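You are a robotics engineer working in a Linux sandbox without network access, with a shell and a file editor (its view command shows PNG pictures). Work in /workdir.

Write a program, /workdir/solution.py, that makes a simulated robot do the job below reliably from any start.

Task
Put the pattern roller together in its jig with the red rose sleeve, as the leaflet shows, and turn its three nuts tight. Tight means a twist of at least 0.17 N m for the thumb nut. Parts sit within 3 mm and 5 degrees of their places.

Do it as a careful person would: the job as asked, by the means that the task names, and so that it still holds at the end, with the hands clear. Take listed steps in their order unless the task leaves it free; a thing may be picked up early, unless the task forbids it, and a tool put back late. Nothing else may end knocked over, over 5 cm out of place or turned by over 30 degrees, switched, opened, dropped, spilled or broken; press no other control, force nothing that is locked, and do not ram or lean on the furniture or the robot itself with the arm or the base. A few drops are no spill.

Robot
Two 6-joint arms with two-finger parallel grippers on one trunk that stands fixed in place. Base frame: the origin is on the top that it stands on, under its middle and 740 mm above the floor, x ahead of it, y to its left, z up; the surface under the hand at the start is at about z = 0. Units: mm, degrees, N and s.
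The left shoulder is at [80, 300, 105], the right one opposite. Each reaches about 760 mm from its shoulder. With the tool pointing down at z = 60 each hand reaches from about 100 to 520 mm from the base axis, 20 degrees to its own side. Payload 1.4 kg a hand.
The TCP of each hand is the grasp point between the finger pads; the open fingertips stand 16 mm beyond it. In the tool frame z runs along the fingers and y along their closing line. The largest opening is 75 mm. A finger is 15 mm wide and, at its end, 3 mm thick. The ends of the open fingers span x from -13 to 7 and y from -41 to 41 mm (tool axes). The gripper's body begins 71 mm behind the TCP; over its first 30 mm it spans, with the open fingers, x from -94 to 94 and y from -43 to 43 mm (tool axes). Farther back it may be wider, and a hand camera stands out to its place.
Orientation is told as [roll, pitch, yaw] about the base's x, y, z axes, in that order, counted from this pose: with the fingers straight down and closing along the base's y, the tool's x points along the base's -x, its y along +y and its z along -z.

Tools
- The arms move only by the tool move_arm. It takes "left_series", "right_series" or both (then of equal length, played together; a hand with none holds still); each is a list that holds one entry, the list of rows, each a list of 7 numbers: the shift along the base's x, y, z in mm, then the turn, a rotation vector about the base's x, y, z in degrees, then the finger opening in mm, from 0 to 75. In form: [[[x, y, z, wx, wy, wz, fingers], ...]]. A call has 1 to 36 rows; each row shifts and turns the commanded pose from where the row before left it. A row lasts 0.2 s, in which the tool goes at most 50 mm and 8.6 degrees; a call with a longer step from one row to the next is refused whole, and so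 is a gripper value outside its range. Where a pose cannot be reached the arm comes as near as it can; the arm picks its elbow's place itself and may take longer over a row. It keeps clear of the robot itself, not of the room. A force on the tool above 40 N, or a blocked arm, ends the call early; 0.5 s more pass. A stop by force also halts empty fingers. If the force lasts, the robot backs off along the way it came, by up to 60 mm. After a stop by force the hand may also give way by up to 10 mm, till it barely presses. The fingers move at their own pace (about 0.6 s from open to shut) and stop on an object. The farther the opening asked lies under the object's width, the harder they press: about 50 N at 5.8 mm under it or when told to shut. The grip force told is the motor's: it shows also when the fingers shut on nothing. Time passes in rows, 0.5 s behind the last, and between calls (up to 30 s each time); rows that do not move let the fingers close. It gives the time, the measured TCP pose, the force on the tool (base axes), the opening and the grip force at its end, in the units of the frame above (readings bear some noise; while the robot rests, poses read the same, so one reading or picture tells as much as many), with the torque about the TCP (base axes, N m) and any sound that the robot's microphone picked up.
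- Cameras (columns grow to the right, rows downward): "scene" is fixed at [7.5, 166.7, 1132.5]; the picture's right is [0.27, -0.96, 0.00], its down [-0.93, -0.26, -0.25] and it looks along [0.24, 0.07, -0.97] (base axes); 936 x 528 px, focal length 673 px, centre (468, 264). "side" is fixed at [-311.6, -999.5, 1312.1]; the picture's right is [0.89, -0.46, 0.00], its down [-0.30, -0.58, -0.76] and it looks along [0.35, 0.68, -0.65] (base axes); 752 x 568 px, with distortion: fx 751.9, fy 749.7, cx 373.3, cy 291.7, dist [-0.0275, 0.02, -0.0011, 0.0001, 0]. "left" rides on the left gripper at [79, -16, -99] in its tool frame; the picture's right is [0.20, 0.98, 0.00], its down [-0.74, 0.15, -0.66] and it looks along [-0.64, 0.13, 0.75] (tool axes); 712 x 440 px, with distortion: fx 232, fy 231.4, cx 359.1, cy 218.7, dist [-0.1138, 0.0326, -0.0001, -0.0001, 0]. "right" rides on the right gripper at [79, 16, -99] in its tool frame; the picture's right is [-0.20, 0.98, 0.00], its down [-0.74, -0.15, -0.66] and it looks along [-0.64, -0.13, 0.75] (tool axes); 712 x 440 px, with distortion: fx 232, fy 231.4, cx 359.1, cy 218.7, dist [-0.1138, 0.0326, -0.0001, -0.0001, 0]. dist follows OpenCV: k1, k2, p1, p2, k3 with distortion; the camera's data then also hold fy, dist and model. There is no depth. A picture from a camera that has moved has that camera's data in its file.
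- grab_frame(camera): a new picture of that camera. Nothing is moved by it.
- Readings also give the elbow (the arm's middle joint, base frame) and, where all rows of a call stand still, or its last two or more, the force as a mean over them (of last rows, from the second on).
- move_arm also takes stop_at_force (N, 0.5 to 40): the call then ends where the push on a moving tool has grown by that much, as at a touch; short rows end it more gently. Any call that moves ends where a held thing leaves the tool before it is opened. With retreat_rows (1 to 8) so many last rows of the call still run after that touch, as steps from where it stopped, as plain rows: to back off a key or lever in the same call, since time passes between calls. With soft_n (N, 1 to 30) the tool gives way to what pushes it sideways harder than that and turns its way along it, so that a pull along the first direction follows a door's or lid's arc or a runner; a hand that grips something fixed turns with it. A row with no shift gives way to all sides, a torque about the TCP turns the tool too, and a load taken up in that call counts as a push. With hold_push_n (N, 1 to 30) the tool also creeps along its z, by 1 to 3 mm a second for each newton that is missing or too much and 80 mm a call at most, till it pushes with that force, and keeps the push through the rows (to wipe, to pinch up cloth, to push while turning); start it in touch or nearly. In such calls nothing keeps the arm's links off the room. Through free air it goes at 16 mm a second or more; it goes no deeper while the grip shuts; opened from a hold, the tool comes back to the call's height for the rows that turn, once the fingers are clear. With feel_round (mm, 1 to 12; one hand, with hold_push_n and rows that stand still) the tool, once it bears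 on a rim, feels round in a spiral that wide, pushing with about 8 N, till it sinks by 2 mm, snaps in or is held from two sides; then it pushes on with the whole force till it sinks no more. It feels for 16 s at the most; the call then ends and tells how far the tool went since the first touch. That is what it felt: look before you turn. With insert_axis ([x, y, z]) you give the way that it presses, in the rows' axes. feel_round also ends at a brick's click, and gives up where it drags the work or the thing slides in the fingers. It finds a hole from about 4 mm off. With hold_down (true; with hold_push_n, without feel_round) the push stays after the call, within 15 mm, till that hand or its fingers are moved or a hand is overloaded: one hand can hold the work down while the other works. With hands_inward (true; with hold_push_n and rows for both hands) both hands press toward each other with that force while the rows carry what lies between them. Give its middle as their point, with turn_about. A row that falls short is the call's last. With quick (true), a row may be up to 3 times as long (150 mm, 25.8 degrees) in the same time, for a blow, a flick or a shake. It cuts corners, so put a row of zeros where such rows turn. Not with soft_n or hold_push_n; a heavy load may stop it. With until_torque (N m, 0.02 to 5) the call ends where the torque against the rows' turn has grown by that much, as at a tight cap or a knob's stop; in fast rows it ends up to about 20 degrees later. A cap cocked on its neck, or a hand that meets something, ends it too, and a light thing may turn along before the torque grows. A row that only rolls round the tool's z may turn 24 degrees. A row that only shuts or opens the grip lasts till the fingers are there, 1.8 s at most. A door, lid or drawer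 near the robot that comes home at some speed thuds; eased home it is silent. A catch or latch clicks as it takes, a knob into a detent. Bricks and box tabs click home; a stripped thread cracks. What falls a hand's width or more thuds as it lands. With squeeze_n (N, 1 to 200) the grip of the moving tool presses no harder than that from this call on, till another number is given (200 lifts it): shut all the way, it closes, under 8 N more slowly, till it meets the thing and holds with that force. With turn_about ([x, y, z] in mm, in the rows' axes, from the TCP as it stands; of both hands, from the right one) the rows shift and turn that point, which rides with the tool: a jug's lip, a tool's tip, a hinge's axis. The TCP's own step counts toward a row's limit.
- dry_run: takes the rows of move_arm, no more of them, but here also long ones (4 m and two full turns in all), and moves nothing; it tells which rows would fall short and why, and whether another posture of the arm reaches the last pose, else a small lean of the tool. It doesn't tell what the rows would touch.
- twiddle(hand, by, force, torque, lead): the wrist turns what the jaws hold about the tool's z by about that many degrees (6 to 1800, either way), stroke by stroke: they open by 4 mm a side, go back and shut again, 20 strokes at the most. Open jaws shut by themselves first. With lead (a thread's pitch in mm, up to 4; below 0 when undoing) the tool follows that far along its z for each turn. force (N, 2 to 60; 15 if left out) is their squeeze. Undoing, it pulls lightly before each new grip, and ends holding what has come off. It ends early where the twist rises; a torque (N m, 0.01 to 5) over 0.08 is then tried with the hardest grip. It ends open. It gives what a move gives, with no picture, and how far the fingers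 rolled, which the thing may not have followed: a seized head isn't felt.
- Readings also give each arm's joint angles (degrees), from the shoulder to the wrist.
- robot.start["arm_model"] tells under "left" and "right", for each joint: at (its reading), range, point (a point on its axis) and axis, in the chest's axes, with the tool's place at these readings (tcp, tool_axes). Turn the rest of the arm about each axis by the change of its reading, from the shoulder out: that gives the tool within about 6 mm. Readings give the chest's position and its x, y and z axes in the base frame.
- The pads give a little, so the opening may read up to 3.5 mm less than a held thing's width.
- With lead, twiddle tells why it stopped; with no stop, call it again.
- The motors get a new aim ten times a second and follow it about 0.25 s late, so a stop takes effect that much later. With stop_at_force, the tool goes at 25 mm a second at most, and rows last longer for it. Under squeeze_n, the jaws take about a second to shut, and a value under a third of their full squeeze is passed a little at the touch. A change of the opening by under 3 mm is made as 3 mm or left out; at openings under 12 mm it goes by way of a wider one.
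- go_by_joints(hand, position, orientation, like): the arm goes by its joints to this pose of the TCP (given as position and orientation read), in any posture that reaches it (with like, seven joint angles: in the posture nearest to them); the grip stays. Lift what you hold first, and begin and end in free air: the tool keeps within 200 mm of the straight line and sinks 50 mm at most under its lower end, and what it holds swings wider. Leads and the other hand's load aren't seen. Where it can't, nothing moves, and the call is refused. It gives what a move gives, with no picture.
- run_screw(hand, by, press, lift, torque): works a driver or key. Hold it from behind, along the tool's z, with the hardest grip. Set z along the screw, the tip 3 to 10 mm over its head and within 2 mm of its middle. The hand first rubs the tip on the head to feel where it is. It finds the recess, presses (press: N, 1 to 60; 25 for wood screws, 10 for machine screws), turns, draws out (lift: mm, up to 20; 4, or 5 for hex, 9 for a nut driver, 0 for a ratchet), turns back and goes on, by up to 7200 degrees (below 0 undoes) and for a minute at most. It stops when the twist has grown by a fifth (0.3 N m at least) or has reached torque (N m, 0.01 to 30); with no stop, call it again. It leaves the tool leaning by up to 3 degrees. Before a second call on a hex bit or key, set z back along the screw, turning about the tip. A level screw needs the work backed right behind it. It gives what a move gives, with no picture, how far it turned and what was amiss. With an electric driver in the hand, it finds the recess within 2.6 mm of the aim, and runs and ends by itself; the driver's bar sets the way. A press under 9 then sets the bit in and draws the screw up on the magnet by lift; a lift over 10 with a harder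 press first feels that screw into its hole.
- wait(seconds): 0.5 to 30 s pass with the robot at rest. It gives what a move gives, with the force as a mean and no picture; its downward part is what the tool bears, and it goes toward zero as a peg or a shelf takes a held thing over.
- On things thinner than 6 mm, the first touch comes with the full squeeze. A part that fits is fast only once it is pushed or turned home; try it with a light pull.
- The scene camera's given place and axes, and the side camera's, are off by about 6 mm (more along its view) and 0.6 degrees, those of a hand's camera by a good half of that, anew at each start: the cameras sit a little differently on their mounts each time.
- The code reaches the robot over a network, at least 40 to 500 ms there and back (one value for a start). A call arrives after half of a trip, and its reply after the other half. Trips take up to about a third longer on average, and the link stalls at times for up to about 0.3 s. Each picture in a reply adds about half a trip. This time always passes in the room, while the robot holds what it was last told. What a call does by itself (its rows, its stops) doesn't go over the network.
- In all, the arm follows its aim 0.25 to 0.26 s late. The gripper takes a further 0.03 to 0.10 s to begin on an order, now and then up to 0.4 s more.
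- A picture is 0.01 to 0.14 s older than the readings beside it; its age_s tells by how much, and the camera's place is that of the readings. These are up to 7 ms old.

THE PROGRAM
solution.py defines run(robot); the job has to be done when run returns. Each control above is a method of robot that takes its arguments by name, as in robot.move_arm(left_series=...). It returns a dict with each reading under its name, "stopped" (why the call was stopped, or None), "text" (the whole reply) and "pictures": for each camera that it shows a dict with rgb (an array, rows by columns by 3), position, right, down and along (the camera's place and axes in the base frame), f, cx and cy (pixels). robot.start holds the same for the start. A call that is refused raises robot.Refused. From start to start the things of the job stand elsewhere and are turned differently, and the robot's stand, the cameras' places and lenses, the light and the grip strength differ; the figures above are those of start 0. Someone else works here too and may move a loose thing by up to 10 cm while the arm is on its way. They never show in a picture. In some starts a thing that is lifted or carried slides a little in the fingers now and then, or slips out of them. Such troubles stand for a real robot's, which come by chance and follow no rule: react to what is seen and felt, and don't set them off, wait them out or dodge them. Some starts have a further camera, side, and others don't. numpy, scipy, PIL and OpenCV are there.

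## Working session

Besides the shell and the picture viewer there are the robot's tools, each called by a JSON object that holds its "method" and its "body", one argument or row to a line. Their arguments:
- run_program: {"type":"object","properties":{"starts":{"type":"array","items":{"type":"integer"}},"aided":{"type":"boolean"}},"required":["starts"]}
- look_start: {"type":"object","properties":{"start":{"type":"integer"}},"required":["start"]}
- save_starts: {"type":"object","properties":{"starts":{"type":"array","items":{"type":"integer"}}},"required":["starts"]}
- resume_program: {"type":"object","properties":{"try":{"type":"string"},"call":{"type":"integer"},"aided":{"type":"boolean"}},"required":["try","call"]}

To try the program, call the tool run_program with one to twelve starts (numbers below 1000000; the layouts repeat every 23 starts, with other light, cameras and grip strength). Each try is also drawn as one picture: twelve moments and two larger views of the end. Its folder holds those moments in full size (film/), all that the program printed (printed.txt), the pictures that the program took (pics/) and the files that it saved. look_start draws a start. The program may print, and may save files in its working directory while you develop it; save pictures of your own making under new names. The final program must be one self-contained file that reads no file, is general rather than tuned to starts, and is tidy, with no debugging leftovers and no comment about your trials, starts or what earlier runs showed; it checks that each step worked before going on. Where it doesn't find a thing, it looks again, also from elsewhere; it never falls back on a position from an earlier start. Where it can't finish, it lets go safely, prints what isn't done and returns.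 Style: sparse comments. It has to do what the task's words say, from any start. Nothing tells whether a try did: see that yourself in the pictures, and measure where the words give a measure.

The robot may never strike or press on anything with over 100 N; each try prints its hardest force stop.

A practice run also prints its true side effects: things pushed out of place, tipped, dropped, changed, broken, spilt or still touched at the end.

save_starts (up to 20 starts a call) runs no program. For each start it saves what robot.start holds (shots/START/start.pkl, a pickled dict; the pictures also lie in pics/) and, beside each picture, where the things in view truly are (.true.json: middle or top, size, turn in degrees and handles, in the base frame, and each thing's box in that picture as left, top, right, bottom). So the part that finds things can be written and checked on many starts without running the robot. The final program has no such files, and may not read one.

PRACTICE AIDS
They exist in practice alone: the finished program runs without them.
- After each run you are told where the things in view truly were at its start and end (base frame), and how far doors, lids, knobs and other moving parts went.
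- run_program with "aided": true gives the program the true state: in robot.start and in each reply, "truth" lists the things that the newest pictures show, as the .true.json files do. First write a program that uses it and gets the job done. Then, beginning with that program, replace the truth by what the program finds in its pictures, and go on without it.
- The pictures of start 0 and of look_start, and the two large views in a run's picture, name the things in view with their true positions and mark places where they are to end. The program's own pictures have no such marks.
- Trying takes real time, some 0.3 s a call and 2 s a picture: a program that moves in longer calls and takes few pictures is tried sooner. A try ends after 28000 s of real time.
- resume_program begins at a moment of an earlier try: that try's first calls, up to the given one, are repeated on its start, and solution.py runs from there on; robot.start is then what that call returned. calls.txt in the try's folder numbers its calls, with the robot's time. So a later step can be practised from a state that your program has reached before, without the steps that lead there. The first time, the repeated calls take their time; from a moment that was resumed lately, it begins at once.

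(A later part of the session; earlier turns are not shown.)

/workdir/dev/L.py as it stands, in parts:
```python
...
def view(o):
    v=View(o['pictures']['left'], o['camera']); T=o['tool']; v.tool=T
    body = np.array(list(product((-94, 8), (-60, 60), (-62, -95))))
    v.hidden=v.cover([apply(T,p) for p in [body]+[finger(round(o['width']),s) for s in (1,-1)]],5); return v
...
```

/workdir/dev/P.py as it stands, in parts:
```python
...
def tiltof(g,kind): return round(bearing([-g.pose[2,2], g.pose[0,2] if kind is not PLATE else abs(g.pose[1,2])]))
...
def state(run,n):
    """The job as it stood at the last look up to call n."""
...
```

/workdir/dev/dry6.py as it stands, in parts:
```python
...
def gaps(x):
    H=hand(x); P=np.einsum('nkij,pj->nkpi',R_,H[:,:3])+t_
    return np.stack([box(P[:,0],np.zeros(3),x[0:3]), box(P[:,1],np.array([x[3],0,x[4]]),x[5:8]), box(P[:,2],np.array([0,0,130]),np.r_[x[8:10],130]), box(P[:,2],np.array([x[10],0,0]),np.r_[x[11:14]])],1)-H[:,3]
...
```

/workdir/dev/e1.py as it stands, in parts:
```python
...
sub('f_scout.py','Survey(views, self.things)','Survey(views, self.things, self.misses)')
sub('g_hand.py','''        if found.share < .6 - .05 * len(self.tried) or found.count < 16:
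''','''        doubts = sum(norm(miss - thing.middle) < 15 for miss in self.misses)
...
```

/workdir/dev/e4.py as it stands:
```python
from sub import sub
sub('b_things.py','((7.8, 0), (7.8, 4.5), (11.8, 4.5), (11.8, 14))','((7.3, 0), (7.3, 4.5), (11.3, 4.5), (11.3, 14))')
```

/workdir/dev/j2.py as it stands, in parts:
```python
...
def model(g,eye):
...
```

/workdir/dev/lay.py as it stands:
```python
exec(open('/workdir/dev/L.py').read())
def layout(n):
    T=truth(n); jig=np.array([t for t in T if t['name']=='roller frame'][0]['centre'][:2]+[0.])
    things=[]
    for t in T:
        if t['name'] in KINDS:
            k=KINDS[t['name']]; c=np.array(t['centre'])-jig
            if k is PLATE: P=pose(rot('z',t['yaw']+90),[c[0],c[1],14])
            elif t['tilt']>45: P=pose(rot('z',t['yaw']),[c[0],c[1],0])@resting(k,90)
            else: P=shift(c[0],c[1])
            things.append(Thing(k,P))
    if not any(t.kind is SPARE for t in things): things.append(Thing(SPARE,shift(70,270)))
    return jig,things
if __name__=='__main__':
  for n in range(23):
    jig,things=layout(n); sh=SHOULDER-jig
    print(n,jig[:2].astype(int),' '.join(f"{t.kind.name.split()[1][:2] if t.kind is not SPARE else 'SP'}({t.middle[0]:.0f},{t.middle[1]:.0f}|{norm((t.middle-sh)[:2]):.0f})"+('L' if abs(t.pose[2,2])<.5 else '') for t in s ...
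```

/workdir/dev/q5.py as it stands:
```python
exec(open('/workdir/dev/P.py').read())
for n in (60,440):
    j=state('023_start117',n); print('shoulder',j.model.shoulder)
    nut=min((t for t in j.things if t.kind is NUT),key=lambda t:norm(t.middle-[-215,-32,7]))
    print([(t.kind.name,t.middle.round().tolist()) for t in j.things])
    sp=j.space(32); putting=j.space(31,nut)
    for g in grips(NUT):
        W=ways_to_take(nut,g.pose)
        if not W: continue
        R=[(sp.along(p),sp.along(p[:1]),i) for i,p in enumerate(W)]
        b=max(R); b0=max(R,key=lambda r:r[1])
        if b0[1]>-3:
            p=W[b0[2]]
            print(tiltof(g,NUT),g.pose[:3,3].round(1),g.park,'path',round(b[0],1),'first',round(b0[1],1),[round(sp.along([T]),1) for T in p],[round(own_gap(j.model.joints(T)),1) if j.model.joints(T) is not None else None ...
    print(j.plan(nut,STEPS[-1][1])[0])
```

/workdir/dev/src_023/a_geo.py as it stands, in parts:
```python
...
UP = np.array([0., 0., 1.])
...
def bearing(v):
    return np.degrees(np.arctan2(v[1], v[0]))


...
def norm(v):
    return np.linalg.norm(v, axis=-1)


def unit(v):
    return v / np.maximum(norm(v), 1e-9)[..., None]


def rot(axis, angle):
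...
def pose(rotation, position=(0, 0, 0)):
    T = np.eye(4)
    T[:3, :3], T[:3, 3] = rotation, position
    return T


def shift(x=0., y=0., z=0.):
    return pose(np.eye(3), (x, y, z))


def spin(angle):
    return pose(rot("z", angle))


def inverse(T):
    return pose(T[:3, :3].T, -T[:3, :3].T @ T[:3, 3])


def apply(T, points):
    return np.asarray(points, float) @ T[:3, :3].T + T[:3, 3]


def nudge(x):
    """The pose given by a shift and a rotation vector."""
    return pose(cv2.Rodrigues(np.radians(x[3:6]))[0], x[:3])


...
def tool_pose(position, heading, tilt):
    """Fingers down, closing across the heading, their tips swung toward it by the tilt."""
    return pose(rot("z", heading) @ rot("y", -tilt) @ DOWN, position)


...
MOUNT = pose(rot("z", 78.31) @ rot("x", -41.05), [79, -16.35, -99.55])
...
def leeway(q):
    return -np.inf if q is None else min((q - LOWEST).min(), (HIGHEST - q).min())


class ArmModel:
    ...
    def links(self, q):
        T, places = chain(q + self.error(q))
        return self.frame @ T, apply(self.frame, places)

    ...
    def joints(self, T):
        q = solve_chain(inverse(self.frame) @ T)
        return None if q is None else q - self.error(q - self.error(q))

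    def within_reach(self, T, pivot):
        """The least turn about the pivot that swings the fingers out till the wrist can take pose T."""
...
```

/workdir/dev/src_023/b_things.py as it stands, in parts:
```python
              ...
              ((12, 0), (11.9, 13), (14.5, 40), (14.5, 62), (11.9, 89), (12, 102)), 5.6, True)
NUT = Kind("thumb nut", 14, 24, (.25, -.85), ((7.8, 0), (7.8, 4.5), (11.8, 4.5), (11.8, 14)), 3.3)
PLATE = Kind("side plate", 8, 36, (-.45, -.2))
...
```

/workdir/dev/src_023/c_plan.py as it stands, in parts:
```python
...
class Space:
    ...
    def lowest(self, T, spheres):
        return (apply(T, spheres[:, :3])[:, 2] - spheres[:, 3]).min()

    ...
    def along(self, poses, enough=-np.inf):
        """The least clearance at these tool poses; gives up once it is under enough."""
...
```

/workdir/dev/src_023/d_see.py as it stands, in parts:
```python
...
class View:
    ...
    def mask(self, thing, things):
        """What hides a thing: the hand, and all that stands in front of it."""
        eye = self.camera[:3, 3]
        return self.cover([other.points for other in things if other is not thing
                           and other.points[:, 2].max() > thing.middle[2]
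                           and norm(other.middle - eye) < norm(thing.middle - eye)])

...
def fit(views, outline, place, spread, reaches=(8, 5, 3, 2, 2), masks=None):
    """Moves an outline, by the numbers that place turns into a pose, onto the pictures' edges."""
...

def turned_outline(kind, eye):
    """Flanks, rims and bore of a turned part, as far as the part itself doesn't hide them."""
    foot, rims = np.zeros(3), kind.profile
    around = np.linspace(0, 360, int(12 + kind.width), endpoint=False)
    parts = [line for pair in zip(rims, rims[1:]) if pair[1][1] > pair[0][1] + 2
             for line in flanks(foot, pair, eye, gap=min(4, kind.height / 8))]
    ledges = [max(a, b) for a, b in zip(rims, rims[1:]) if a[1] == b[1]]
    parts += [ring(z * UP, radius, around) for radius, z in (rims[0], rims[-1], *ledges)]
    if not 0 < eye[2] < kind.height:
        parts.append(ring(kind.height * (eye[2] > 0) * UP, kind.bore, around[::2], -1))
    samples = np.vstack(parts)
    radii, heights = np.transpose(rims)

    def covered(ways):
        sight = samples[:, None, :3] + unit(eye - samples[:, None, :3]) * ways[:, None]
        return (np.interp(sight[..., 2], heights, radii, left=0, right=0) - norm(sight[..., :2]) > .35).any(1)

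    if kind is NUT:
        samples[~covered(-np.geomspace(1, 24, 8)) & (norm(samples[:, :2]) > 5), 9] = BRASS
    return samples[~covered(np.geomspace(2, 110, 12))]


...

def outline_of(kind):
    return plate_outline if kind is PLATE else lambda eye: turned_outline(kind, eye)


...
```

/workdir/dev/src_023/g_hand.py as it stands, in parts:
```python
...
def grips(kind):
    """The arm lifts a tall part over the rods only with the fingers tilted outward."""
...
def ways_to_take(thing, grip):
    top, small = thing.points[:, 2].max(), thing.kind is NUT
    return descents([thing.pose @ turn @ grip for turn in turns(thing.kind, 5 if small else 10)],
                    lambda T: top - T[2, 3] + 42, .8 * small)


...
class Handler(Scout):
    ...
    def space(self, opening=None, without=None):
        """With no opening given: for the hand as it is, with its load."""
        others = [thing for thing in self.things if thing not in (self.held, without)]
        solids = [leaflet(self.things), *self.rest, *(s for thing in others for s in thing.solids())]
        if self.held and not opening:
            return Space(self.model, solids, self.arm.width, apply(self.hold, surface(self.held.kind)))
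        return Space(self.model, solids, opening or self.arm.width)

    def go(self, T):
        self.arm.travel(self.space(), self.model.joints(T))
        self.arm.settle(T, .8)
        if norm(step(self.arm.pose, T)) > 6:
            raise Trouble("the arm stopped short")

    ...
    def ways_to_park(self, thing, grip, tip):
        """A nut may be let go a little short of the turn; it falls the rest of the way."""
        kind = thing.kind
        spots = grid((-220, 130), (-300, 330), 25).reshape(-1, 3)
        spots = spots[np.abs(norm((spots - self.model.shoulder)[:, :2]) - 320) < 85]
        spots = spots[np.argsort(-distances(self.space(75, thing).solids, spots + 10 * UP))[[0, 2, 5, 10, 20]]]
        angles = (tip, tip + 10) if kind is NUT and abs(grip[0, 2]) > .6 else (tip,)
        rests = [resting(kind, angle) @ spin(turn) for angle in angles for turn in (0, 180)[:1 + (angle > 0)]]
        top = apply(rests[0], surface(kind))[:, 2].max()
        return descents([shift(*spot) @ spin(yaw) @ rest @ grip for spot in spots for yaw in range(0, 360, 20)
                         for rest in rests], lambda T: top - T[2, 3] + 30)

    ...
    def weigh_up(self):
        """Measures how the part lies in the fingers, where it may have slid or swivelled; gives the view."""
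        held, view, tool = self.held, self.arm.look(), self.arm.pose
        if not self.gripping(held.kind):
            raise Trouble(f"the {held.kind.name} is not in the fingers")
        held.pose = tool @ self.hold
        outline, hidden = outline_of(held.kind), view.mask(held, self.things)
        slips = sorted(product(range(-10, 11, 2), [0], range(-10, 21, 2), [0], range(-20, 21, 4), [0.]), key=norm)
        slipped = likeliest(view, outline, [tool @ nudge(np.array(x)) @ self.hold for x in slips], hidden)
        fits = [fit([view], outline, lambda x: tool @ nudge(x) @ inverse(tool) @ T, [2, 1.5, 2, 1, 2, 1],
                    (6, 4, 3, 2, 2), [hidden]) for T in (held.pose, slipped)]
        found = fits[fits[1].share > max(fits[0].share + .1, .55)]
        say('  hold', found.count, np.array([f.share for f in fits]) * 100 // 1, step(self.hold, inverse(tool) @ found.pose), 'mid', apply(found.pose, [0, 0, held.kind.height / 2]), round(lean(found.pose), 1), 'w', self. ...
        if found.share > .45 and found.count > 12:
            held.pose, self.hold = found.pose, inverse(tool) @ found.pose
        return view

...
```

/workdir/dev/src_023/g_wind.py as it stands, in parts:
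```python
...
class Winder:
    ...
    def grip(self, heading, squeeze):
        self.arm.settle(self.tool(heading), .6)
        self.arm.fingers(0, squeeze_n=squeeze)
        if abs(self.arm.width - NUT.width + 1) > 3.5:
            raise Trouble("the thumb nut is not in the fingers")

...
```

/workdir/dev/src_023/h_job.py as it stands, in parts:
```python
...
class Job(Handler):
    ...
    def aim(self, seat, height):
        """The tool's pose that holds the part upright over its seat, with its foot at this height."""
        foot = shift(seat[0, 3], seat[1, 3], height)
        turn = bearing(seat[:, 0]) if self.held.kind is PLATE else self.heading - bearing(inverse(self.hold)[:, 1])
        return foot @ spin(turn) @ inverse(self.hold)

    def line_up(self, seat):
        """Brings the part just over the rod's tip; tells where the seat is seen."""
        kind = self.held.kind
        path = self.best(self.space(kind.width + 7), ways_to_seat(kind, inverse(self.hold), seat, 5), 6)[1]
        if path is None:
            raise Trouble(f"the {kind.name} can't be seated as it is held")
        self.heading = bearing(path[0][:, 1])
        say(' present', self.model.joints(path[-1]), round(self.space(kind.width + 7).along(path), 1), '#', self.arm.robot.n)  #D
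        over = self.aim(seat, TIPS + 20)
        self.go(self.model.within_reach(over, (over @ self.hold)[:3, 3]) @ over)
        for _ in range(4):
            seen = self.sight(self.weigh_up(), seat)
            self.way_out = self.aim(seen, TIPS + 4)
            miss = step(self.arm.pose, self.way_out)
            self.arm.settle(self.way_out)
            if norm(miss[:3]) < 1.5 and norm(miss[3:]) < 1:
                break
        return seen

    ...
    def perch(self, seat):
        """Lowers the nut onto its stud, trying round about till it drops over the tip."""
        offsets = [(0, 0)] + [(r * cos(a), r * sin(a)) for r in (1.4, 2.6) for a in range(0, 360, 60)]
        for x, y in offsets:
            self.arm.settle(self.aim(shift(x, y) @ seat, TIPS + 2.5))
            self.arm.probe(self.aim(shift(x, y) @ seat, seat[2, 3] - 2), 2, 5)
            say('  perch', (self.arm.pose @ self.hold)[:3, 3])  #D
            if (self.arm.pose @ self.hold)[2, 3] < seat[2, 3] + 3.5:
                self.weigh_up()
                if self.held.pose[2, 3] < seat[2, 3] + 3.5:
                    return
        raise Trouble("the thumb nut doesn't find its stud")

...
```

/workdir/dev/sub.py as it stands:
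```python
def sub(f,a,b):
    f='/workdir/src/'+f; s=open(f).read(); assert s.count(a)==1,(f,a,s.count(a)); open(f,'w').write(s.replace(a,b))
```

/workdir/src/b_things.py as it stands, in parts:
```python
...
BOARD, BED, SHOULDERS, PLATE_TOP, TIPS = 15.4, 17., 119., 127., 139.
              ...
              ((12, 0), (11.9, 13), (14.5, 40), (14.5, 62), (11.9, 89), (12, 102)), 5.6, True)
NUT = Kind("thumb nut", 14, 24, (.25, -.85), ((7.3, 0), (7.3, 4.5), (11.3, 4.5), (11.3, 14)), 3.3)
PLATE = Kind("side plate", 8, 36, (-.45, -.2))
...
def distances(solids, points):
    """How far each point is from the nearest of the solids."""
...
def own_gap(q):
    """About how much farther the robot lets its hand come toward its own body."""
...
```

```bash
cd /workdir/dev; cat > e5.py <<'EOF'
from sub import sub
sub('b_things.py','((7.3, 0), (7.3, 4.5), (11.3, 4.5), (11.3, 14))','((7.8, 0), (7.8, 4.5), (11.8, 4.5), (11.8, 14))')
sub('d_see.py','def turned_outline(kind, eye):','def turned_outline(kind, eye, trim):')
sub('d_see.py','foot, rims = np.zeros(3), kind.profile\n','foot, rims = np.zeros(3), [(radius - trim, z) for radius, z in kind.profile]\n')
sub('d_see.py','''def outline_of(kind):
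    return plate_outline if kind is PLATE else lambda eye: turned_outline(kind, eye)''','''def outline_of(kind, trim=0.):
    return plate_outline if kind is PLATE else lambda eye: turned_outline(kind, eye, trim)''')
sub('g_hand.py','''        outline, hidden = outline_of(held.kind), view.mask(held, self.things)
''','''        outline, hidden = outline_of(held.kind, .5 * (held.kind is NUT)), view.mask(held, self.things)
''')
sub('g_hand.py','''        fits = [fit([view], outline, lambda x: tool @ nudge(x) @ inverse(tool) @ T, [2, 1.5, 2, 1, 2, 1],
                    (6, 4, 3, 2, 2), [hidden]) for T in (held.pose, slipped)]
''','''        # One picture tells little about distance, so a part that has not slid keeps most of its own.
        ray = np.r_[unit(apply(self.hold, held.kind.height / 2 * UP) - MOUNT[:3, 3]), 0, 0, 0]
        fits = [fit([view], outline, lambda x: tool @ nudge(x - damping * (x @ ray) * ray) @ inverse(tool) @ T,
                    [2, 1.5, 2, 1, 2, 1], (6, 4, 3, 2, 2), [hidden]) for T, damping in ((held.pose, .65), (slipped, 0))]
''')
sub('h_job.py','''        return foot @ spin(turn) @ inverse(self.hold)
''','''        T = foot @ spin(turn) @ inverse(self.hold)
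        return self.model.within_reach(T, foot[:3, 3]) @ T
''')
sub('h_job.py','''        over = self.aim(seat, TIPS + 20)
        self.go(self.model.within_reach(over, (over @ self.hold)[:3, 3]) @ over)
''','''        self.go(self.aim(seat, TIPS + 20))
''')
sub('h_job.py','''                if self.held.pose[2, 3] < seat[2, 3] + 3.5:
                    return''','''                if self.held.pose[2, 3] < seat[2, 3] + 3:
                    return''')
EOF
python3 e5.py; sed -i 's/for n in (60,440)/for n in (75,440)/' q5.py; grep -E "take|survey|park|MARK" ../runs/023_start117/out.txt | cut -c1-200 | head -20; timeout 200 python3 q5.py
```

```text
survey 17 sl[-101.  129.   47.]/0 sl[ 70. 269.  47.]/0 ro[100. 126.  50.]/0 co[ 20. 183.  50.]/0 pl[  98. -141.   18.]/0 nu[123.  41.   7.]/0 nu[-100. -128.    7.]/0 nu[-216.  -31.    7.]/0 ha[-106. -
take wooden core [ 19.7 182.9   0.2] grip [ 0.  0. 86.] 20 None 48 [-44.5  20.6  89.   51.4  88.6  -4.4] # 60 t 78.0
MARK 100 10 t 152.4 real 166 cpu 22
take rose sleeve [-100.5  128.6   -0.4] grip [ 0.  0. 81.] 20 None 68 [-53.7  -5.3 119.7  46.6  88.9  -3.7] # 100 t 152.4
MARK 132 9 t 206.3 real 227 cpu 30
take foam roller [ 99.5 126.3  -0.1] grip [ 0.  0. 86.] 26 None 64 [-29.9  22.2  88.   46.1  98.8  18. ] # 132 t 206.3
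MARK 169 8 t 266.8 real 305 cpu 39
take wooden handle [-122.6 -318.3   13.9] grip [-5.2  0.  79. ] 60 0 45 [  8.2   0.4 141.1  46.   60.9  77.5] # 170 t 266.8
 park [-195.  225.    3.] 0 0 [-74.8 -22.7 151.8  -7.7  95.1   1.6]
take wooden handle [-194.5  226.8    0. ] grip [ 0.  0. 64.] 20 None 45 [-76.9   6.6 111.5  42.8  91.3   2.8] # 193 t 314.6
MARK 228 7 t 366.1 real 430 cpu 47
take side plate [  98.  -140.6   14.1] grip [  0. -20.   6.] 0 None 52 [  2.9  23.6 100.7  57.   90.1 106.9] # 228 t 366.1
survey 8 sl[ 0. 67. 68.]/0 ro[ 0. 16. 67.]/0 co[ 0. 67. 67.]/0 ha[  0. -67.  68.]/0 sl[ 70. 270.  47.]/0 pl[  96. -142.   18.]/0 nu[-101. -128.    7.]/0 nu[123.  41.   7.]/0 nu[-215.  -32.    7.]/0
take side plate [  95.9 -142.1   13.5] grip [  0. -15.   6.] 0 None 52 [ 14.9  29.8  91.4  59.9  90.  -61.7] # 265 t 424.6
MARK 300 6 t 480.0 real 533 cpu 67
take thumb nut [-100.5 -128.4   -0. ] grip [ 0.  0. 19.] 0 None 40 [ 12.9  -7.2 136.6  52.   90.  -12.2] # 300 t 480.0
MARK 337 5 t 527.9 real 598 cpu 72
take thumb nut [123.5  40.7  -0.2] grip [ 0.  0. 19.] 0 None 40 [-23.6  43.   70.   68.1  90.2  41.3] # 337 t 527.9
MARK 431 4 t 640.2 real 716 cpu 78
survey 8 sl[ 0. 67. 68.]/0 ro[ 0. 16. 67.]/0 co[ 0. 67. 67.]/0 ha[  0. -67.  68.]/0 pl[  0.   0. 123.]/0 nu[  0.  67. 140.]/0 nu[  0.  16. 140.]/0 sl[ 70. 270.  47.]/0 nu[-215.  -32.    7.]/0
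shoulder [-268.14  -99.88  105.35]
[('rose sleeve', [-101.0, 129.0, 47.0]), ('ribbed sleeve', [70.0, 269.0, 47.0]), ('foam roller', [100.0, 126.0, 50.0]), ('wooden core', [23.0, 183.0, 50.0]), ('side plate', [98.0, -141.0, 18.0]), ('thumb nut', [123.0, 41.0, 7.0]), ('thumb nut', [-100.0, -128.0, 7.0]), ('thumb nut', [-216.0, -31.0, 7.0]), ('wooden handle', [-106.0, -270.0, 14.0])]
-37 [ 6.   0.  18.5] 0 path -3.2 first 2.8 [np.float64(2.8), np.float64(-0.7), np.float64(-8.0), np.float64(-13.8)] [np.float64(-3.9), np.float64(1.1), np.float64(6.1), np.float64(11.0)] [-32.  14. 134.  69.  98. -10.]
-37 [ 9.5  0.  18.5] 0 path -3.1 first 2.8 [np.float64(2.8), np.float64(-3.3), np.float64(-10.6), np.float64(-16.3)] [np.float64(-3.4), np.float64(4.0), np.float64(9.4), np.float64(14.2)] [-35.  15. 133.  70.  96.  -8.]
-37 [ 2.5  0.  18.5] 0 path -6.0 first 1.7 [np.float64(1.7), np.float64(-2.3), np.float64(-5.9), np.float64(-7.1)] [np.float64(-5.3), np.float64(-1.8), np.float64(-1.4), np.float64(4.2)] [-20.  11. 139.  67. 102. -16.]
-30 [ 5.   0.  19.2] 0 path 2.2 first 2.2 [np.float64(2.2), np.float64(5.0), np.float64(7.7), np.float64(5.1)] [np.float64(-4.8), np.float64(-2.0), np.float64(1.1), np.float64(1.2)] [-18.   2. 142.  65. 101. -20.]
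-30 [ 8.5  0.  19.2] 0 path 2.9 first 3.4 [np.float64(3.4), np.float64(5.9), np.float64(5.2), np.float64(2.9)] [np.float64(-3.6), np.float64(-1.1), np.float64(2.1), np.float64(-1.6)] [-17.   3. 141.  65. 101. -20.]
-30 [ 1.5  0.  19.2] 0 path -0.4 first -0.4 [np.float64(-0.4), np.float64(2.2), np.float64(3.4), np.float64(1.2)] [np.float64(-7.4), np.float64(-4.8), np.float64(-1.4), np.float64(0.3)] [-21.   3. 142.  66. 101. -19.]
-22 [ 3.7  0.  19.8] 0 path 2.1 first 2.1 [np.float64(2.1), np.float64(5.0), np.float64(4.2), np.float64(4.9)] [np.float64(-4.9), np.float64(-1.6), np.float64(-2.8), np.float64(-2.1)] [-20.  -7. 145.  64.  99. -24.]
-22 [ 7.2  0.  19.8] 0 path 3.8 first 3.8 [np.float64(3.8), np.float64(5.5), np.float64(7.4), np.float64(8.3)] [np.float64(-3.2), np.float64(-1.5), np.float64(0.4), np.float64(1.3)] [-20.  -6. 144.  64.  99. -23.]
-22 [ 0.2  0.  19.8] 0 path -0.1 first -0.1 [np.float64(-0.1), np.float64(1.5), np.float64(4.0), np.float64(6.1)] [np.float64(-7.1), np.float64(-5.5), np.float64(-3.0), np.float64(-0.9)] [-24.  -7. 145.  64.  99. -22.]
-12 [ 2.1  0.  20.3] 0 path -6.1 first -0.8 [np.float64(-0.8), np.float64(-3.6), np.float64(-5.6), np.float64(-10.5)] [np.float64(-7.8), np.float64(-10.6), np.float64(-12.6), np.float64(-17.5)] [-27. -18. 148.  62.  96. -27.]
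-12 [ 5.6  0.  20.3] 0 path -3.5 first -0.8 [np.float64(-0.8), np.float64(-0.1), np.float64(-2.8), np.float64(-7.2)] [np.float64(-7.8), np.float64(-7.1), np.float64(-9.8), np.float64(-14.2)] [-27. -18. 147.  62.  96. -26.]
-37 [12.1  0.  20.8] 0 path -2.7 first 3.0 [np.float64(3.0), np.float64(2.9), np.float64(-2.4), np.float64(-6.1)] [np.float64(-4.0), np.float64(3.1), np.float64(10.3), np.float64(16.1)] [-38.  16. 132.  71.  95.  -7.]
-30 [11.   0.  21.5] 0 path 2.1 first 4.2 [np.float64(4.2), np.float64(6.5), np.float64(4.0), np.float64(2.1)] [np.float64(-2.8), np.float64(-0.3), np.float64(2.6), np.float64(-2.4)] [-17.   3. 140.  66. 101. -19.]
-22 [ 9.6  0.  22.2] 0 path 4.3 first 4.3 [np.float64(4.3), np.float64(7.0), np.float64(4.3), np.float64(4.9)] [np.float64(-2.4), np.float64(-0.0), np.float64(-2.7), np.float64(-2.1)] [-17.  -7. 144.  64. 100. -25.]
-12 [ 7.8  0.  22.8] 0 path -2.6 first -1.0 [np.float64(-1.0), np.float64(2.0), np.float64(-1.3), np.float64(-5.0)] [np.float64(-8.0), np.float64(-5.0), np.float64(-8.3), np.float64(-12.0)] [-26. -17. 147.  63.  95. -26.]
inf
shoulder [-268.14  -99.88  105.35]
[('rose sleeve', [0.0, 67.0, 68.0]), ('foam roller', [0.0, 16.0, 67.0]), ('wooden core', [0.0, 67.0, 67.0]), ('wooden handle', [0.0, -67.0, 68.0]), ('ribbed sleeve', [70.0, 270.0, 47.0]), ('side plate', [0.0, 0.0, 123.0]), ('thumb nut', [0.0, 67.0, 140.0]), ('thumb nut', [0.0, 16.0, 140.0]), ('thumb nut', [-215.0, -32.0, 7.0])]
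-37 [ 9.5  0.  18.5] 0 path -5.9 first -2.6 [np.float64(-2.6), np.float64(-5.0), np.float64(-9.0), np.float64(-10.9)] [np.float64(-9.6), np.float64(-2.0), np.float64(5.6), np.float64(14.4)] [-41.  16. 132.  70.  94.  -5.]
-30 [ 8.5  0.  19.2] 0 path -2.9 first -0.7 [np.float64(-0.7), np.float64(-4.8), np.float64(-4.0), np.float64(-1.3)] [np.float64(-7.6), np.float64(-2.7), np.float64(2.3), np.float64(7.2)] [-39.   8. 136.  67.  95.  -8.]
-22 [ 3.7  0.  19.8] 0 path 2.3 first 2.3 [np.float64(2.3), np.float64(3.3), np.float64(4.6), np.float64(5.2)] [np.float64(-4.5), np.float64(-1.9), np.float64(-2.4), np.float64(-1.8)] [-20.  -7. 145.  64.  99. -24.]
-22 [ 7.2  0.  19.8] 0 path -0.7 first -0.7 [np.float64(-0.7), np.float64(0.7), np.float64(4.9), np.float64(8.3)] [np.float64(-7.2), np.float64(-5.0), np.float64(-2.1), np.float64(1.3)] [-23.  -5. 143.  64.  98. -21.]
-22 [ 0.2  0.  19.8] 0 path -0.4 first -0.4 [np.float64(-0.4), np.float64(1.2), np.float64(3.7), np.float64(6.5)] [np.float64(-7.4), np.float64(-5.8), np.float64(-3.3), np.float64(-0.5)] [-23.  -7. 145.  64.  99. -22.]
-12 [ 2.1  0.  20.3] 0 path -5.7 first -0.4 [np.float64(-0.4), np.float64(-3.3), np.float64(-5.2), np.float64(-10.2)] [np.float64(-7.4), np.float64(-10.3), np.float64(-12.2), np.float64(-17.2)] [-27. -18. 148.  62.  96. -27.]
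-12 [ 5.6  0.  20.3] 0 path -3.7 first -1.3 [np.float64(-1.3), np.float64(0.2), np.float64(-2.4), np.float64(-6.8)] [np.float64(-8.3), np.float64(-6.8), np.float64(-9.4), np.float64(-13.8)] [-26. -17. 147.  62.  96. -26.]
-37 [12.1  0.  20.8] 0 path -3.3 first -1.9 [np.float64(-1.9), np.float64(-6.2), np.float64(-9.8), np.float64(-11.5)] [np.float64(-7.0), np.float64(0.1), np.float64(7.3), np.float64(15.6)] [-41.  16. 131.  71.  94.  -5.]
-30 [11.   0.  21.5] 0 path -0.4 first -0.4 [np.float64(-0.4), np.float64(3.4), np.float64(4.2), np.float64(5.4)] [np.float64(-7.4), np.float64(-2.0), np.float64(3.4), np.float64(9.1)] [-42.   8. 135.  68.  94.  -6.]
-22 [ 9.6  0.  22.2] 0 path -1.2 first -1.2 [np.float64(-1.2), np.float64(1.2), np.float64(0.2), np.float64(0.2)] [np.float64(-5.4), np.float64(-4.1), np.float64(-6.8), np.float64(-6.8)] [-13.  -8. 145.  64. 100. -27.]
-12 [ 7.8  0.  22.8] 0 path -3.0 first -0.9 [np.float64(-0.9), np.float64(-3.0), np.float64(-4.8), np.float64(-9.1)] [np.float64(-7.9), np.float64(-10.0), np.float64(-11.8), np.float64(-16.1)] [-24. -18. 147.  63.  96. -28.]
inf
```

```bash
cd /workdir/dev; for r in 136 137; do echo == $r; grep -E "TROUBLE|END|blocked| park|take|placed|survey" ../runs/023_start$r/out.txt | cut -c1-200 | tail -32; done
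```

```text
== 136
survey 16 sl[-159.   88.   47.]/0 sl[ 71. 269.  47.]/0 ro[102.  44.  50.]/0 co[ 90. 170.  50.]/0 ha[-170. -183.   51.]/0 pl[ 100. -107.   18.]/0 nu[ -99. -125.    7.]/0 nu[ -29. -155.    7.]/0 nu[-204
take wooden core [ 89.6 169.8  -0.2] grip [ 0.  0. 86.] 20 None 48 [-12.   10.2 102.   46.   88.4  -3. ] # 36 t 71.8
 placed 122 169 0.72 [ 1.1  1.2 -0.3  0.   0.   0. ] T[ 1. 67. 67.] 20 0 # 71 t 123.2
take rose sleeve [-159.    87.8   -0.9] grip [ 0.  0. 81.] 20 None 68 [  9.9 -49.6 142.3  68.8  98.8  27.3] # 73 t 123.2
 placed 99 163 0.61 [-0.1  1.9 -1.4  0.   0.   0. ] T[-1. 67. 69.] -140 0 # 110 t 167.8
take foam roller [102.   43.7   0.2] grip [ 0.  0. 86.] 20 None 64 [  7.   13.4  97.8  50.   78.  -32.5] # 110 t 167.8
 placed 75 128 0.59 [ 0.2  1.  -0.8  0.   0.   0. ] T[-1. 17. 67.] -47 0 # 145 t 210.4
take wooden handle [-170.5 -182.7   -0.4] grip [ 0.  0. 64.] 20 None 45 [ 72.5  -2.  120.1  40.   89.2   1.5] # 145 t 210.4
 placed 106 141 0.75 [ 0.9  0.8 -0.2  0.   0.  -0. ] T[  0. -67.  68.] 136 0 # 181 t 257.3
take side plate [ 100.  -106.9   14.2] grip [  0. -15.   6.] 0 None 52 [ 34.2  45.7  64.   68.3  88.5 -35.5] # 181 t 257.3
 placed 146 169 0.86 [ 0.3 -0.  -0.8  0.   0.  -0.3] T[ -1.   1. 123.] -90 0 # 213 t 289.2
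take thumb nut [ -29.3 -154.9   -0. ] grip [ 0.  0. 19.] 0 None 40 [47.3 28.4 92.8 56.8 88.4  1.3] # 213 t 289.2
 placed 73 86 0.85 [-0.5  0.8 -0.1  0.   0.   0. ] T[  0.  67. 140.] -20 0 # 255 t 330.8
take thumb nut [ -99.5 -125.2   -0.2] grip [ 0.  0. 19.] 0 None 40 [ 54.4  14.9 112.   51.2  88.4  -1.6] # 255 t 330.8
 placed 10 86 0.12 [-1.6  2.2 -0.1  0.   0.   0. ] T[  0.  67. 140.] -20 0 # 291 t 368.4
TROUBLE the thumb nut is not seen in its place # 291 t 368.4 T[  0.  67. 140.] -20 0
survey 8 sl[ 0. 67. 68.]/0 ro[ 0. 16. 67.]/0 co[ 0. 67. 67.]/0 ha[  0. -67.  68.]/0 pl[  0.   0. 123.]/0 nu[  0.  67. 140.]/0 sl[ 70. 269.  47.]/0 nu[-205.  -99.    7.]/0 nu[-186.  -35.    7.]/0
take thumb nut [-205.1  -99.4   -0.1] grip [ 0.  0. 19.] 0 None 40 [ 74.8   0.6 128.5  49.1  88.3  -1.3] # 316 t 403.7
 placed 71 86 0.83 [ 0.1  1.4 -0.6  0.   0.   0. ] T[  0.  16. 140.] 111 0 # 345 t 442.5
take thumb nut [-186.3  -34.7    0. ] grip [ 0.  0. 19.] 0 None 40 [ 58.7 -11.6 139.5  50.7  88.3   7.7] # 345 t 442.5
take thumb nut [-186.8  -33.1   14.5] grip [-4.5  0.  -5.5] 142 90 40 [ 63.1  27.1 114.7  74.4  89.5  -2.9] # 361 t 448.9
TROUBLE no room to put the thumb nut down # 375 t 466.0 T[  0.  16. 140.] 111 0
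TROUBLE no room to put the thumb nut down # 376 t 466.0 T[  0.  16. 140.] 111 0
TROUBLE no room to put the thumb nut down # 377 t 466.0 T[  0.  16. 140.] 111 0
TROUBLE no room to put the thumb nut down # 378 t 466.0 T[  0.  16. 140.] 111 0
TROUBLE no room to put the thumb nut down # 379 t 466.0 T[  0.  16. 140.] 111 0
TROUBLE no room to put the thumb nut down # 380 t 466.0 T[  0.  16. 140.] 111 0
TROUBLE no room to put the thumb nut down # 381 t 466.0 T[  0.  16. 140.] 111 0
TROUBLE no room to put the thumb nut down # 382 t 466.0 T[  0.  16. 140.] 111 0
END ['thumb nut on the frame', 'thumb nut tight', 'thumb nut tight', 'thumb nut tight'] 466.0 543
== 137
take rose sleeve [-146.    22.1   -0.5] grip [ 0.  0. 81.] 20 None 68 [-44.  -32.3 137.4  55.5  95.3  13. ] # 130 t 140.4
 placed 107 163 0.66 [ 1.8  0.7 -1.7  0.   0.   0. ] T[ 0. 67. 69.] -26 0 # 166 t 195.0
take foam roller [-102.5  196.6    0. ] grip [ 0.  0. 86.] 26 None 64 [-61.4   0.8 113.7  39.   89.4  -3.4] # 166 t 195.0
 placed 118 159 0.74 [-0.9 -2.5 -0.4  0.   0.   0. ] T[ 0. 15. 67.] 115 0 # 200 t 248.3
take wooden handle [-128.   -90.3    0. ] grip [ 0.  0. 64.] 20 None 45 [ -0.3 -40.  144.   58.6  99.3  26.3] # 201 t 248.3
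 placed 108 140 0.77 [-0.2  0.2 -0.1  0.   0.  -0. ] T[  0. -68.  68.] 70 0 # 236 t 301.6
take side plate [119.4 -61.4  13.3] grip [  0. -20.   6.] 0 None 52 [-9.1 29.4 91.8 58.5 89.5 76.6] # 245 t 301.6
 placed 178 200 0.89 [-0.2 -0.5  0.6  0.   0.  -0.5] T[  0.  -1. 123.] -90 0 # 283 t 350.7
take thumb nut [ -55.8 -260.    -0.2] grip [ 0.  0. 19.] 0 None 40 [ 41.4  12.  116.   51.6  89.1 -25.5] # 283 t 350.7
 placed 82 85 0.96 [-0.3  0.4  0.1  0.   0.  -0. ] T[  0.  66. 140.] 88 0 # 341 t 420.0
take thumb nut [-69.3  48.3  -0.1] grip [-7.4  0.  18.8] 45 0 40 [-53.8 -25.1 155.9  15.6  57.5 -41.2] # 341 t 420.0
 park [-220.2  148.8    4.4] 0 10 [-79.8 -20.  146.9  21.5  90.2  -2.2]
take thumb nut [-219.8  150.1    0. ] grip [ 0.  0. 19.] 0 None 40 [-80.   10.3 117.8  51.4  90.   -2.1] # 368 t 460.1
 placed 11 86 0.13 [-4.4 -1.7 -0.1  0.   0.   0. ] T[  0.  66. 140.] 88 0 # 405 t 497.1
TROUBLE the thumb nut is not seen in its place # 405 t 497.1 T[  0.  66. 140.] 88 0
survey 12 sl[ 0. 67. 68.]/0 ro[ 0. 16. 67.]/0 co[ 0. 67. 67.]/0 ha[  0. -67.  68.]/0 pl[  0.   0. 123.]/0 nu[  0.  67. 140.]/0 sl[ 71. 270.  47.]/0 nu[-64. -80.   7.]/0
take thumb nut [-63.8 -80.2  -0.1] grip [-11.8   0.   21. ] 35 0 32 [  2.6 -39.7 158.   28.9 102.3  16.9] # 469 t 546.3
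 park [-195.  200.    3.] 0 0 [-76.3 -11.2 142.9  12.4  91.8   1.1]
take thumb nut [-195.6  200.9    0. ] grip [ 0.  0. 19.] 0 None 40 [-77.5  21.3 103.4  54.8  90.    0.5] # 498 t 596.3
TROUBLE a pose is out of the arm's reach # 526 t 625.5 T[ -2.  15. 152.] -56 2
TROUBLE a pose is out of the arm's reach # 526 t 625.5 T[ -2.  15. 152.] -56 2
 placed 15 85 0.18 [-0.7 -5.2 -0.1  0.   0.   0. ] T[  7. -18. 134.] -11 180 # 552 t 649.4
TROUBLE the thumb nut is not seen in its place # 552 t 649.4 T[  7. -18. 134.] -11 180
survey 12 sl[ 0. 67. 68.]/0 ro[ 0. 16. 67.]/0 co[ 0. 67. 67.]/0 ha[  0. -67.  68.]/0 pl[  0.   0. 123.]/0 nu[  0.  67. 140.]/0 sl[ 71. 268.  47.]/0
TROUBLE can't find the thumb nut # 579 t 698.3 T[  7. -18. 134.] -11 180
survey 12 sl[ 0. 67. 68.]/0 ro[ 0. 16. 67.]/0 co[ 0. 67. 67.]/0 ha[  0. -67.  68.]/0 pl[  0.   0. 123.]/0 nu[  0.  67. 140.]/0 sl[ 72. 269.  47.]/0
TROUBLE can't find the thumb nut # 606 t 748.6 T[  7. -18. 134.] -11 180
survey 13 sl[ 0. 67. 68.]/0 ro[ 0. 16. 67.]/0 co[ 0. 67. 67.]/0 ha[  0. -67.  68.]/0 pl[  0.   0. 123.]/0 nu[  0.  67. 140.]/0 sl[ 70. 270.  47.]/0
TROUBLE can't find the thumb nut # 635 t 793.3 T[  7. -18. 134.] -11 180
survey 12 sl[ 0. 67. 68.]/0 ro[ 0. 16. 67.]/0 co[ 0. 67. 67.]/0 ha[  0. -67.  68.]/0 pl[  0.   0. 123.]/0 nu[  0.  67. 140.]/0 sl[ 71. 269.  46.]/0
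TROUBLE can't find the thumb nut # 662 t 841.1 T[  7. -18. 134.] -11 180
END ['thumb nut on the frame', 'thumb nut on the frame', 'thumb nut tight', 'thumb nut tight', 'thumb nut tight'] 845.1 939
```

```bash
cd /workdir/dev; cat > e6.py <<'EOF'
from sub import sub
sub('g_hand.py','''        angles = (tip, tip + 10) if kind is NUT and abs(grip[0, 2]) > .6 else (tip,)
''','''        angles = (tip, tip + 10) if kind is NUT and abs(grip[0, 2]) > (.45 if self.held else .6) else (tip,)
''')
EOF
python3 e6.py
cat > q6.py <<'EOF'
exec(open('/workdir/dev/P.py').read())
j=state('023_start117',75); j.held=None
nut=min((t for t in j.things if t.kind is NUT),key=lambda t:norm(t.middle-[-215,-32,7]))
sp=j.space(32)
def parts(T):
    q=j.model.joints(T)
    if q is None: return None
    T,(shoulder, elbow, wrist, hub, motor) = j.model.links(q)
    points, radii = apply(T, sp.spheres[:, :3]), sp.spheres[:, 3]
    limb = np.vstack([np.linspace(elbow, wrist, 5), np.linspace(shoulder, elbow, 5)[2:], (hub + motor) / 2, motor])
    P=np.vstack([points, limb]); gaps = distances(sp.solids, P) - np.r_[radii, [42] * 8, 37, 37]
    k=gaps.argmin()
    return dict(lee=round(leeway(q)),h=round(sp.lowest(T,sp.hand),1),gap=round(gaps.min(),1),at=P[k].round().tolist(),k=int(k-len(points)),own=round(own_gap(q),1))
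for g in grips(NUT):
    t=tiltof(g,NUT)
    if not -60<t<-35: continue
    W=[p for p in ways_to_take(nut,g.pose) if j.model.joints(p[0]) is not None]
    if not W: continue
    p=max(W,key=lambda p:own_gap(j.model.joints(p[0]))-10*(leeway(j.model.joints(p[0]))<1))
    print(t,g.pose[:3,3].round(1),round(bearing(p[0][:,1])-90),parts(p[0]),parts(p[-1]))
EOF
timeout 200 python3 q6.py; grep -c . ../runs/023_start117/calls.txt; grep -c dry_run ../runs/023_start117/calls.txt
```

```text
-45 [ 7.1  0.  17.6] 10 {'lee': 17, 'h': np.float64(-6.4), 'gap': np.float64(-19.7), 'at': [-16.0, 18.0, 157.0], 'k': 4, 'own': np.float64(2.0)} {'lee': 5, 'h': np.float64(32.0), 'gap': np.float64(-34.3), 'at': [7.0, 18.0, 101.0], 'k': 9, 'own': np.float64(16.9)}
-45 [10.6  0.  17.6] 10 {'lee': 16, 'h': np.float64(-6.4), 'gap': np.float64(-22.2), 'at': [-20.0, 14.0, 62.0], 'k': 9, 'own': np.float64(4.1)} {'lee': 5, 'h': np.float64(32.0), 'gap': np.float64(-30.8), 'at': [11.0, 18.0, 101.0], 'k': 9, 'own': np.float64(18.7)}
-45 [ 3.6  0.  17.6] 10 {'lee': 17, 'h': np.float64(-6.4), 'gap': np.float64(-17.5), 'at': [-19.0, 17.0, 157.0], 'k': 4, 'own': np.float64(-0.2)} {'lee': 5, 'h': np.float64(32.0), 'gap': np.float64(-37.8), 'at': [4.0, 17.0, 101.0], 'k': 9, 'own': np.float64(15.1)}
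-37 [ 6.   0.  18.5] 0 {'lee': 20, 'h': np.float64(0.9), 'gap': np.float64(0.1), 'at': [-28.0, -15.0, 90.0], 'k': 9, 'own': np.float64(-3.9)} {'lee': 9, 'h': np.float64(38.5), 'gap': np.float64(-7.6), 'at': [-5.0, -17.0, 127.0], 'k': 9, 'own': np.float64(6.8)}
-37 [ 9.5  0.  18.5] 20 {'lee': 19, 'h': np.float64(0.9), 'gap': np.float64(3.2), 'at': [-39.0, 44.0, 89.0], 'k': 9, 'own': np.float64(-1.5)} {'lee': 8, 'h': np.float64(38.5), 'gap': np.float64(-16.8), 'at': [-17.0, 51.0, 127.0], 'k': 9, 'own': np.float64(13.1)}
-37 [ 2.5  0.  18.5] 0 {'lee': 21, 'h': np.float64(0.9), 'gap': np.float64(2.4), 'at': [-32.0, -15.0, 90.0], 'k': 9, 'own': np.float64(-5.3)} {'lee': 10, 'h': np.float64(38.5), 'gap': np.float64(-7.1), 'at': [-9.0, -17.0, 127.0], 'k': 9, 'own': np.float64(4.2)}
-45 [13.3  0.  19.8] 15 {'lee': 15, 'h': np.float64(-4.2), 'gap': np.float64(-16.2), 'at': [-21.0, 31.0, 64.0], 'k': 9, 'own': np.float64(5.6)} {'lee': 4, 'h': np.float64(32.0), 'gap': np.float64(-25.0), 'at': [-12.0, 28.0, 121.0], 'k': 8, 'own': np.float64(20.4)}
-37 [12.1  0.  20.8] 20 {'lee': 18, 'h': np.float64(3.2), 'gap': np.float64(0.7), 'at': [-36.0, 44.0, 92.0], 'k': 9, 'own': np.float64(0.3)} {'lee': 8, 'h': np.float64(38.5), 'gap': np.float64(-17.8), 'at': [-16.0, 51.0, 127.0], 'k': 9, 'own': np.float64(13.8)}
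-45 [ 6.7  0.  19.5] 10 {'lee': 16, 'h': np.float64(-4.5), 'gap': np.float64(-18.3), 'at': [-24.0, 14.0, 64.0], 'k': 9, 'own': np.float64(1.5)} {'lee': 5, 'h': np.float64(32.0), 'gap': np.float64(-36.2), 'at': [6.0, 18.0, 101.0], 'k': 9, 'own': np.float64(15.9)}
-50 [ 8.1  0.  18.9] 10 {'lee': 14, 'h': np.float64(-14.2), 'gap': np.float64(-38.9), 'at': [-4.0, 20.0, 141.0], 'k': 4, 'own': np.float64(3.6)} {'lee': 2, 'h': np.float64(22.9), 'gap': np.float64(-36.4), 'at': [-2.0, 11.0, 106.0], 'k': 8, 'own': np.float64(20.9)}
569
30
```

```bash
cd /workdir/dev; cat > q7.py <<'EOF'
exec(open('/workdir/dev/P.py').read())
for n in (75,440):
  j=state('023_start117',n); j.held=None
  nut=min((t for t in j.things if t.kind is NUT),key=lambda t:norm(t.middle-[-215,-32,7]))
  for w in (32,):
    sp=j.space(w)
    for roll in (-15,-10,10,15):
      for tilt in (-30,-22,-12):
        for x,z in ((3.5,10.5),(3.5,12.5),(5.5,13.5)):
            g=shift(x)@tool_pose([0,0,z],0,tilt)@pose(rot('x',roll))@shift(z=-10)
            best=(-99,)
            for a in range(0,360,5):
                T=nut.pose@spin(a)@g
                path=[shift(*zz*(UP+.8*(T[2,0]>.3)*(T[:3,2]/T[2,2]-UP)))@T for zz in np.linspace(0,14-T[2,3]+42,4)]
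                Q=[j.model.joints(shift(*3 * unit((j.model.shoulder - P[:3, 3]) * [1, 1, 0])) @ P) for P in path]
                if min(map(leeway,Q))<1: continue
                own=min(map(own_gap,Q))
                if own<-2: continue
                r=sp.along(path)
                best=max(best,(round(min(r,own),1),round(r,1),round(own,1),a,round(sp.lowest(T,sp.hand),1)))
            if best[0]>-2: print(n,w,roll,tilt,x,z,[float(b) for b in best])
EOF
timeout 250 python3 q7.py
```

```text
75 32 10 -30 3.5 12.5 [-1.2, -1.2, -1.0, 10.0, 0.6]
75 32 10 -22 3.5 10.5 [-1.0, -1.0, 2.9, 0.0, -1.0]
75 32 10 -22 3.5 12.5 [2.7, 2.7, 3.0, 0.0, 1.0]
75 32 10 -22 5.5 13.5 [3.0, 3.0, 4.9, 0.0, 2.0]
75 32 10 -12 5.5 13.5 [-1.2, 3.0, -1.2, 10.0, 2.9]
75 32 15 -30 5.5 13.5 [-1.0, 0.8, -1.0, 10.0, 0.3]
75 32 15 -22 3.5 12.5 [-0.4, -0.4, 3.7, 0.0, -0.4]
75 32 15 -22 5.5 13.5 [1.8, 1.8, 5.4, 0.0, 0.6]
75 32 15 -12 3.5 10.5 [-1.6, -1.6, -0.5, 10.0, -1.6]
75 32 15 -12 3.5 12.5 [-0.6, 1.2, -0.6, 10.0, 0.4]
75 32 15 -12 5.5 13.5 [1.3, 2.3, 1.3, 10.0, 1.4]
440 32 10 -22 3.5 10.5 [-1.2, -1.2, 3.3, 0.0, -1.2]
440 32 10 -22 3.5 12.5 [2.4, 2.4, 3.3, 0.0, 0.8]
440 32 10 -22 5.5 13.5 [1.7, 3.0, 1.7, 5.0, 1.8]
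440 32 10 -12 5.5 13.5 [-0.9, 3.0, -0.9, 10.0, 2.7]
440 32 15 -22 3.5 12.5 [-0.6, -0.6, 3.9, 0.0, -0.6]
440 32 15 -22 5.5 13.5 [1.3, 1.3, 5.6, 0.0, 0.4]
440 32 15 -12 3.5 10.5 [-1.8, -1.8, -0.3, 10.0, -1.8]
440 32 15 -12 3.5 12.5 [-0.3, 0.6, -0.3, 10.0, 0.2]
440 32 15 -12 5.5 13.5 [1.5, 2.3, 1.5, 10.0, 1.2]
```

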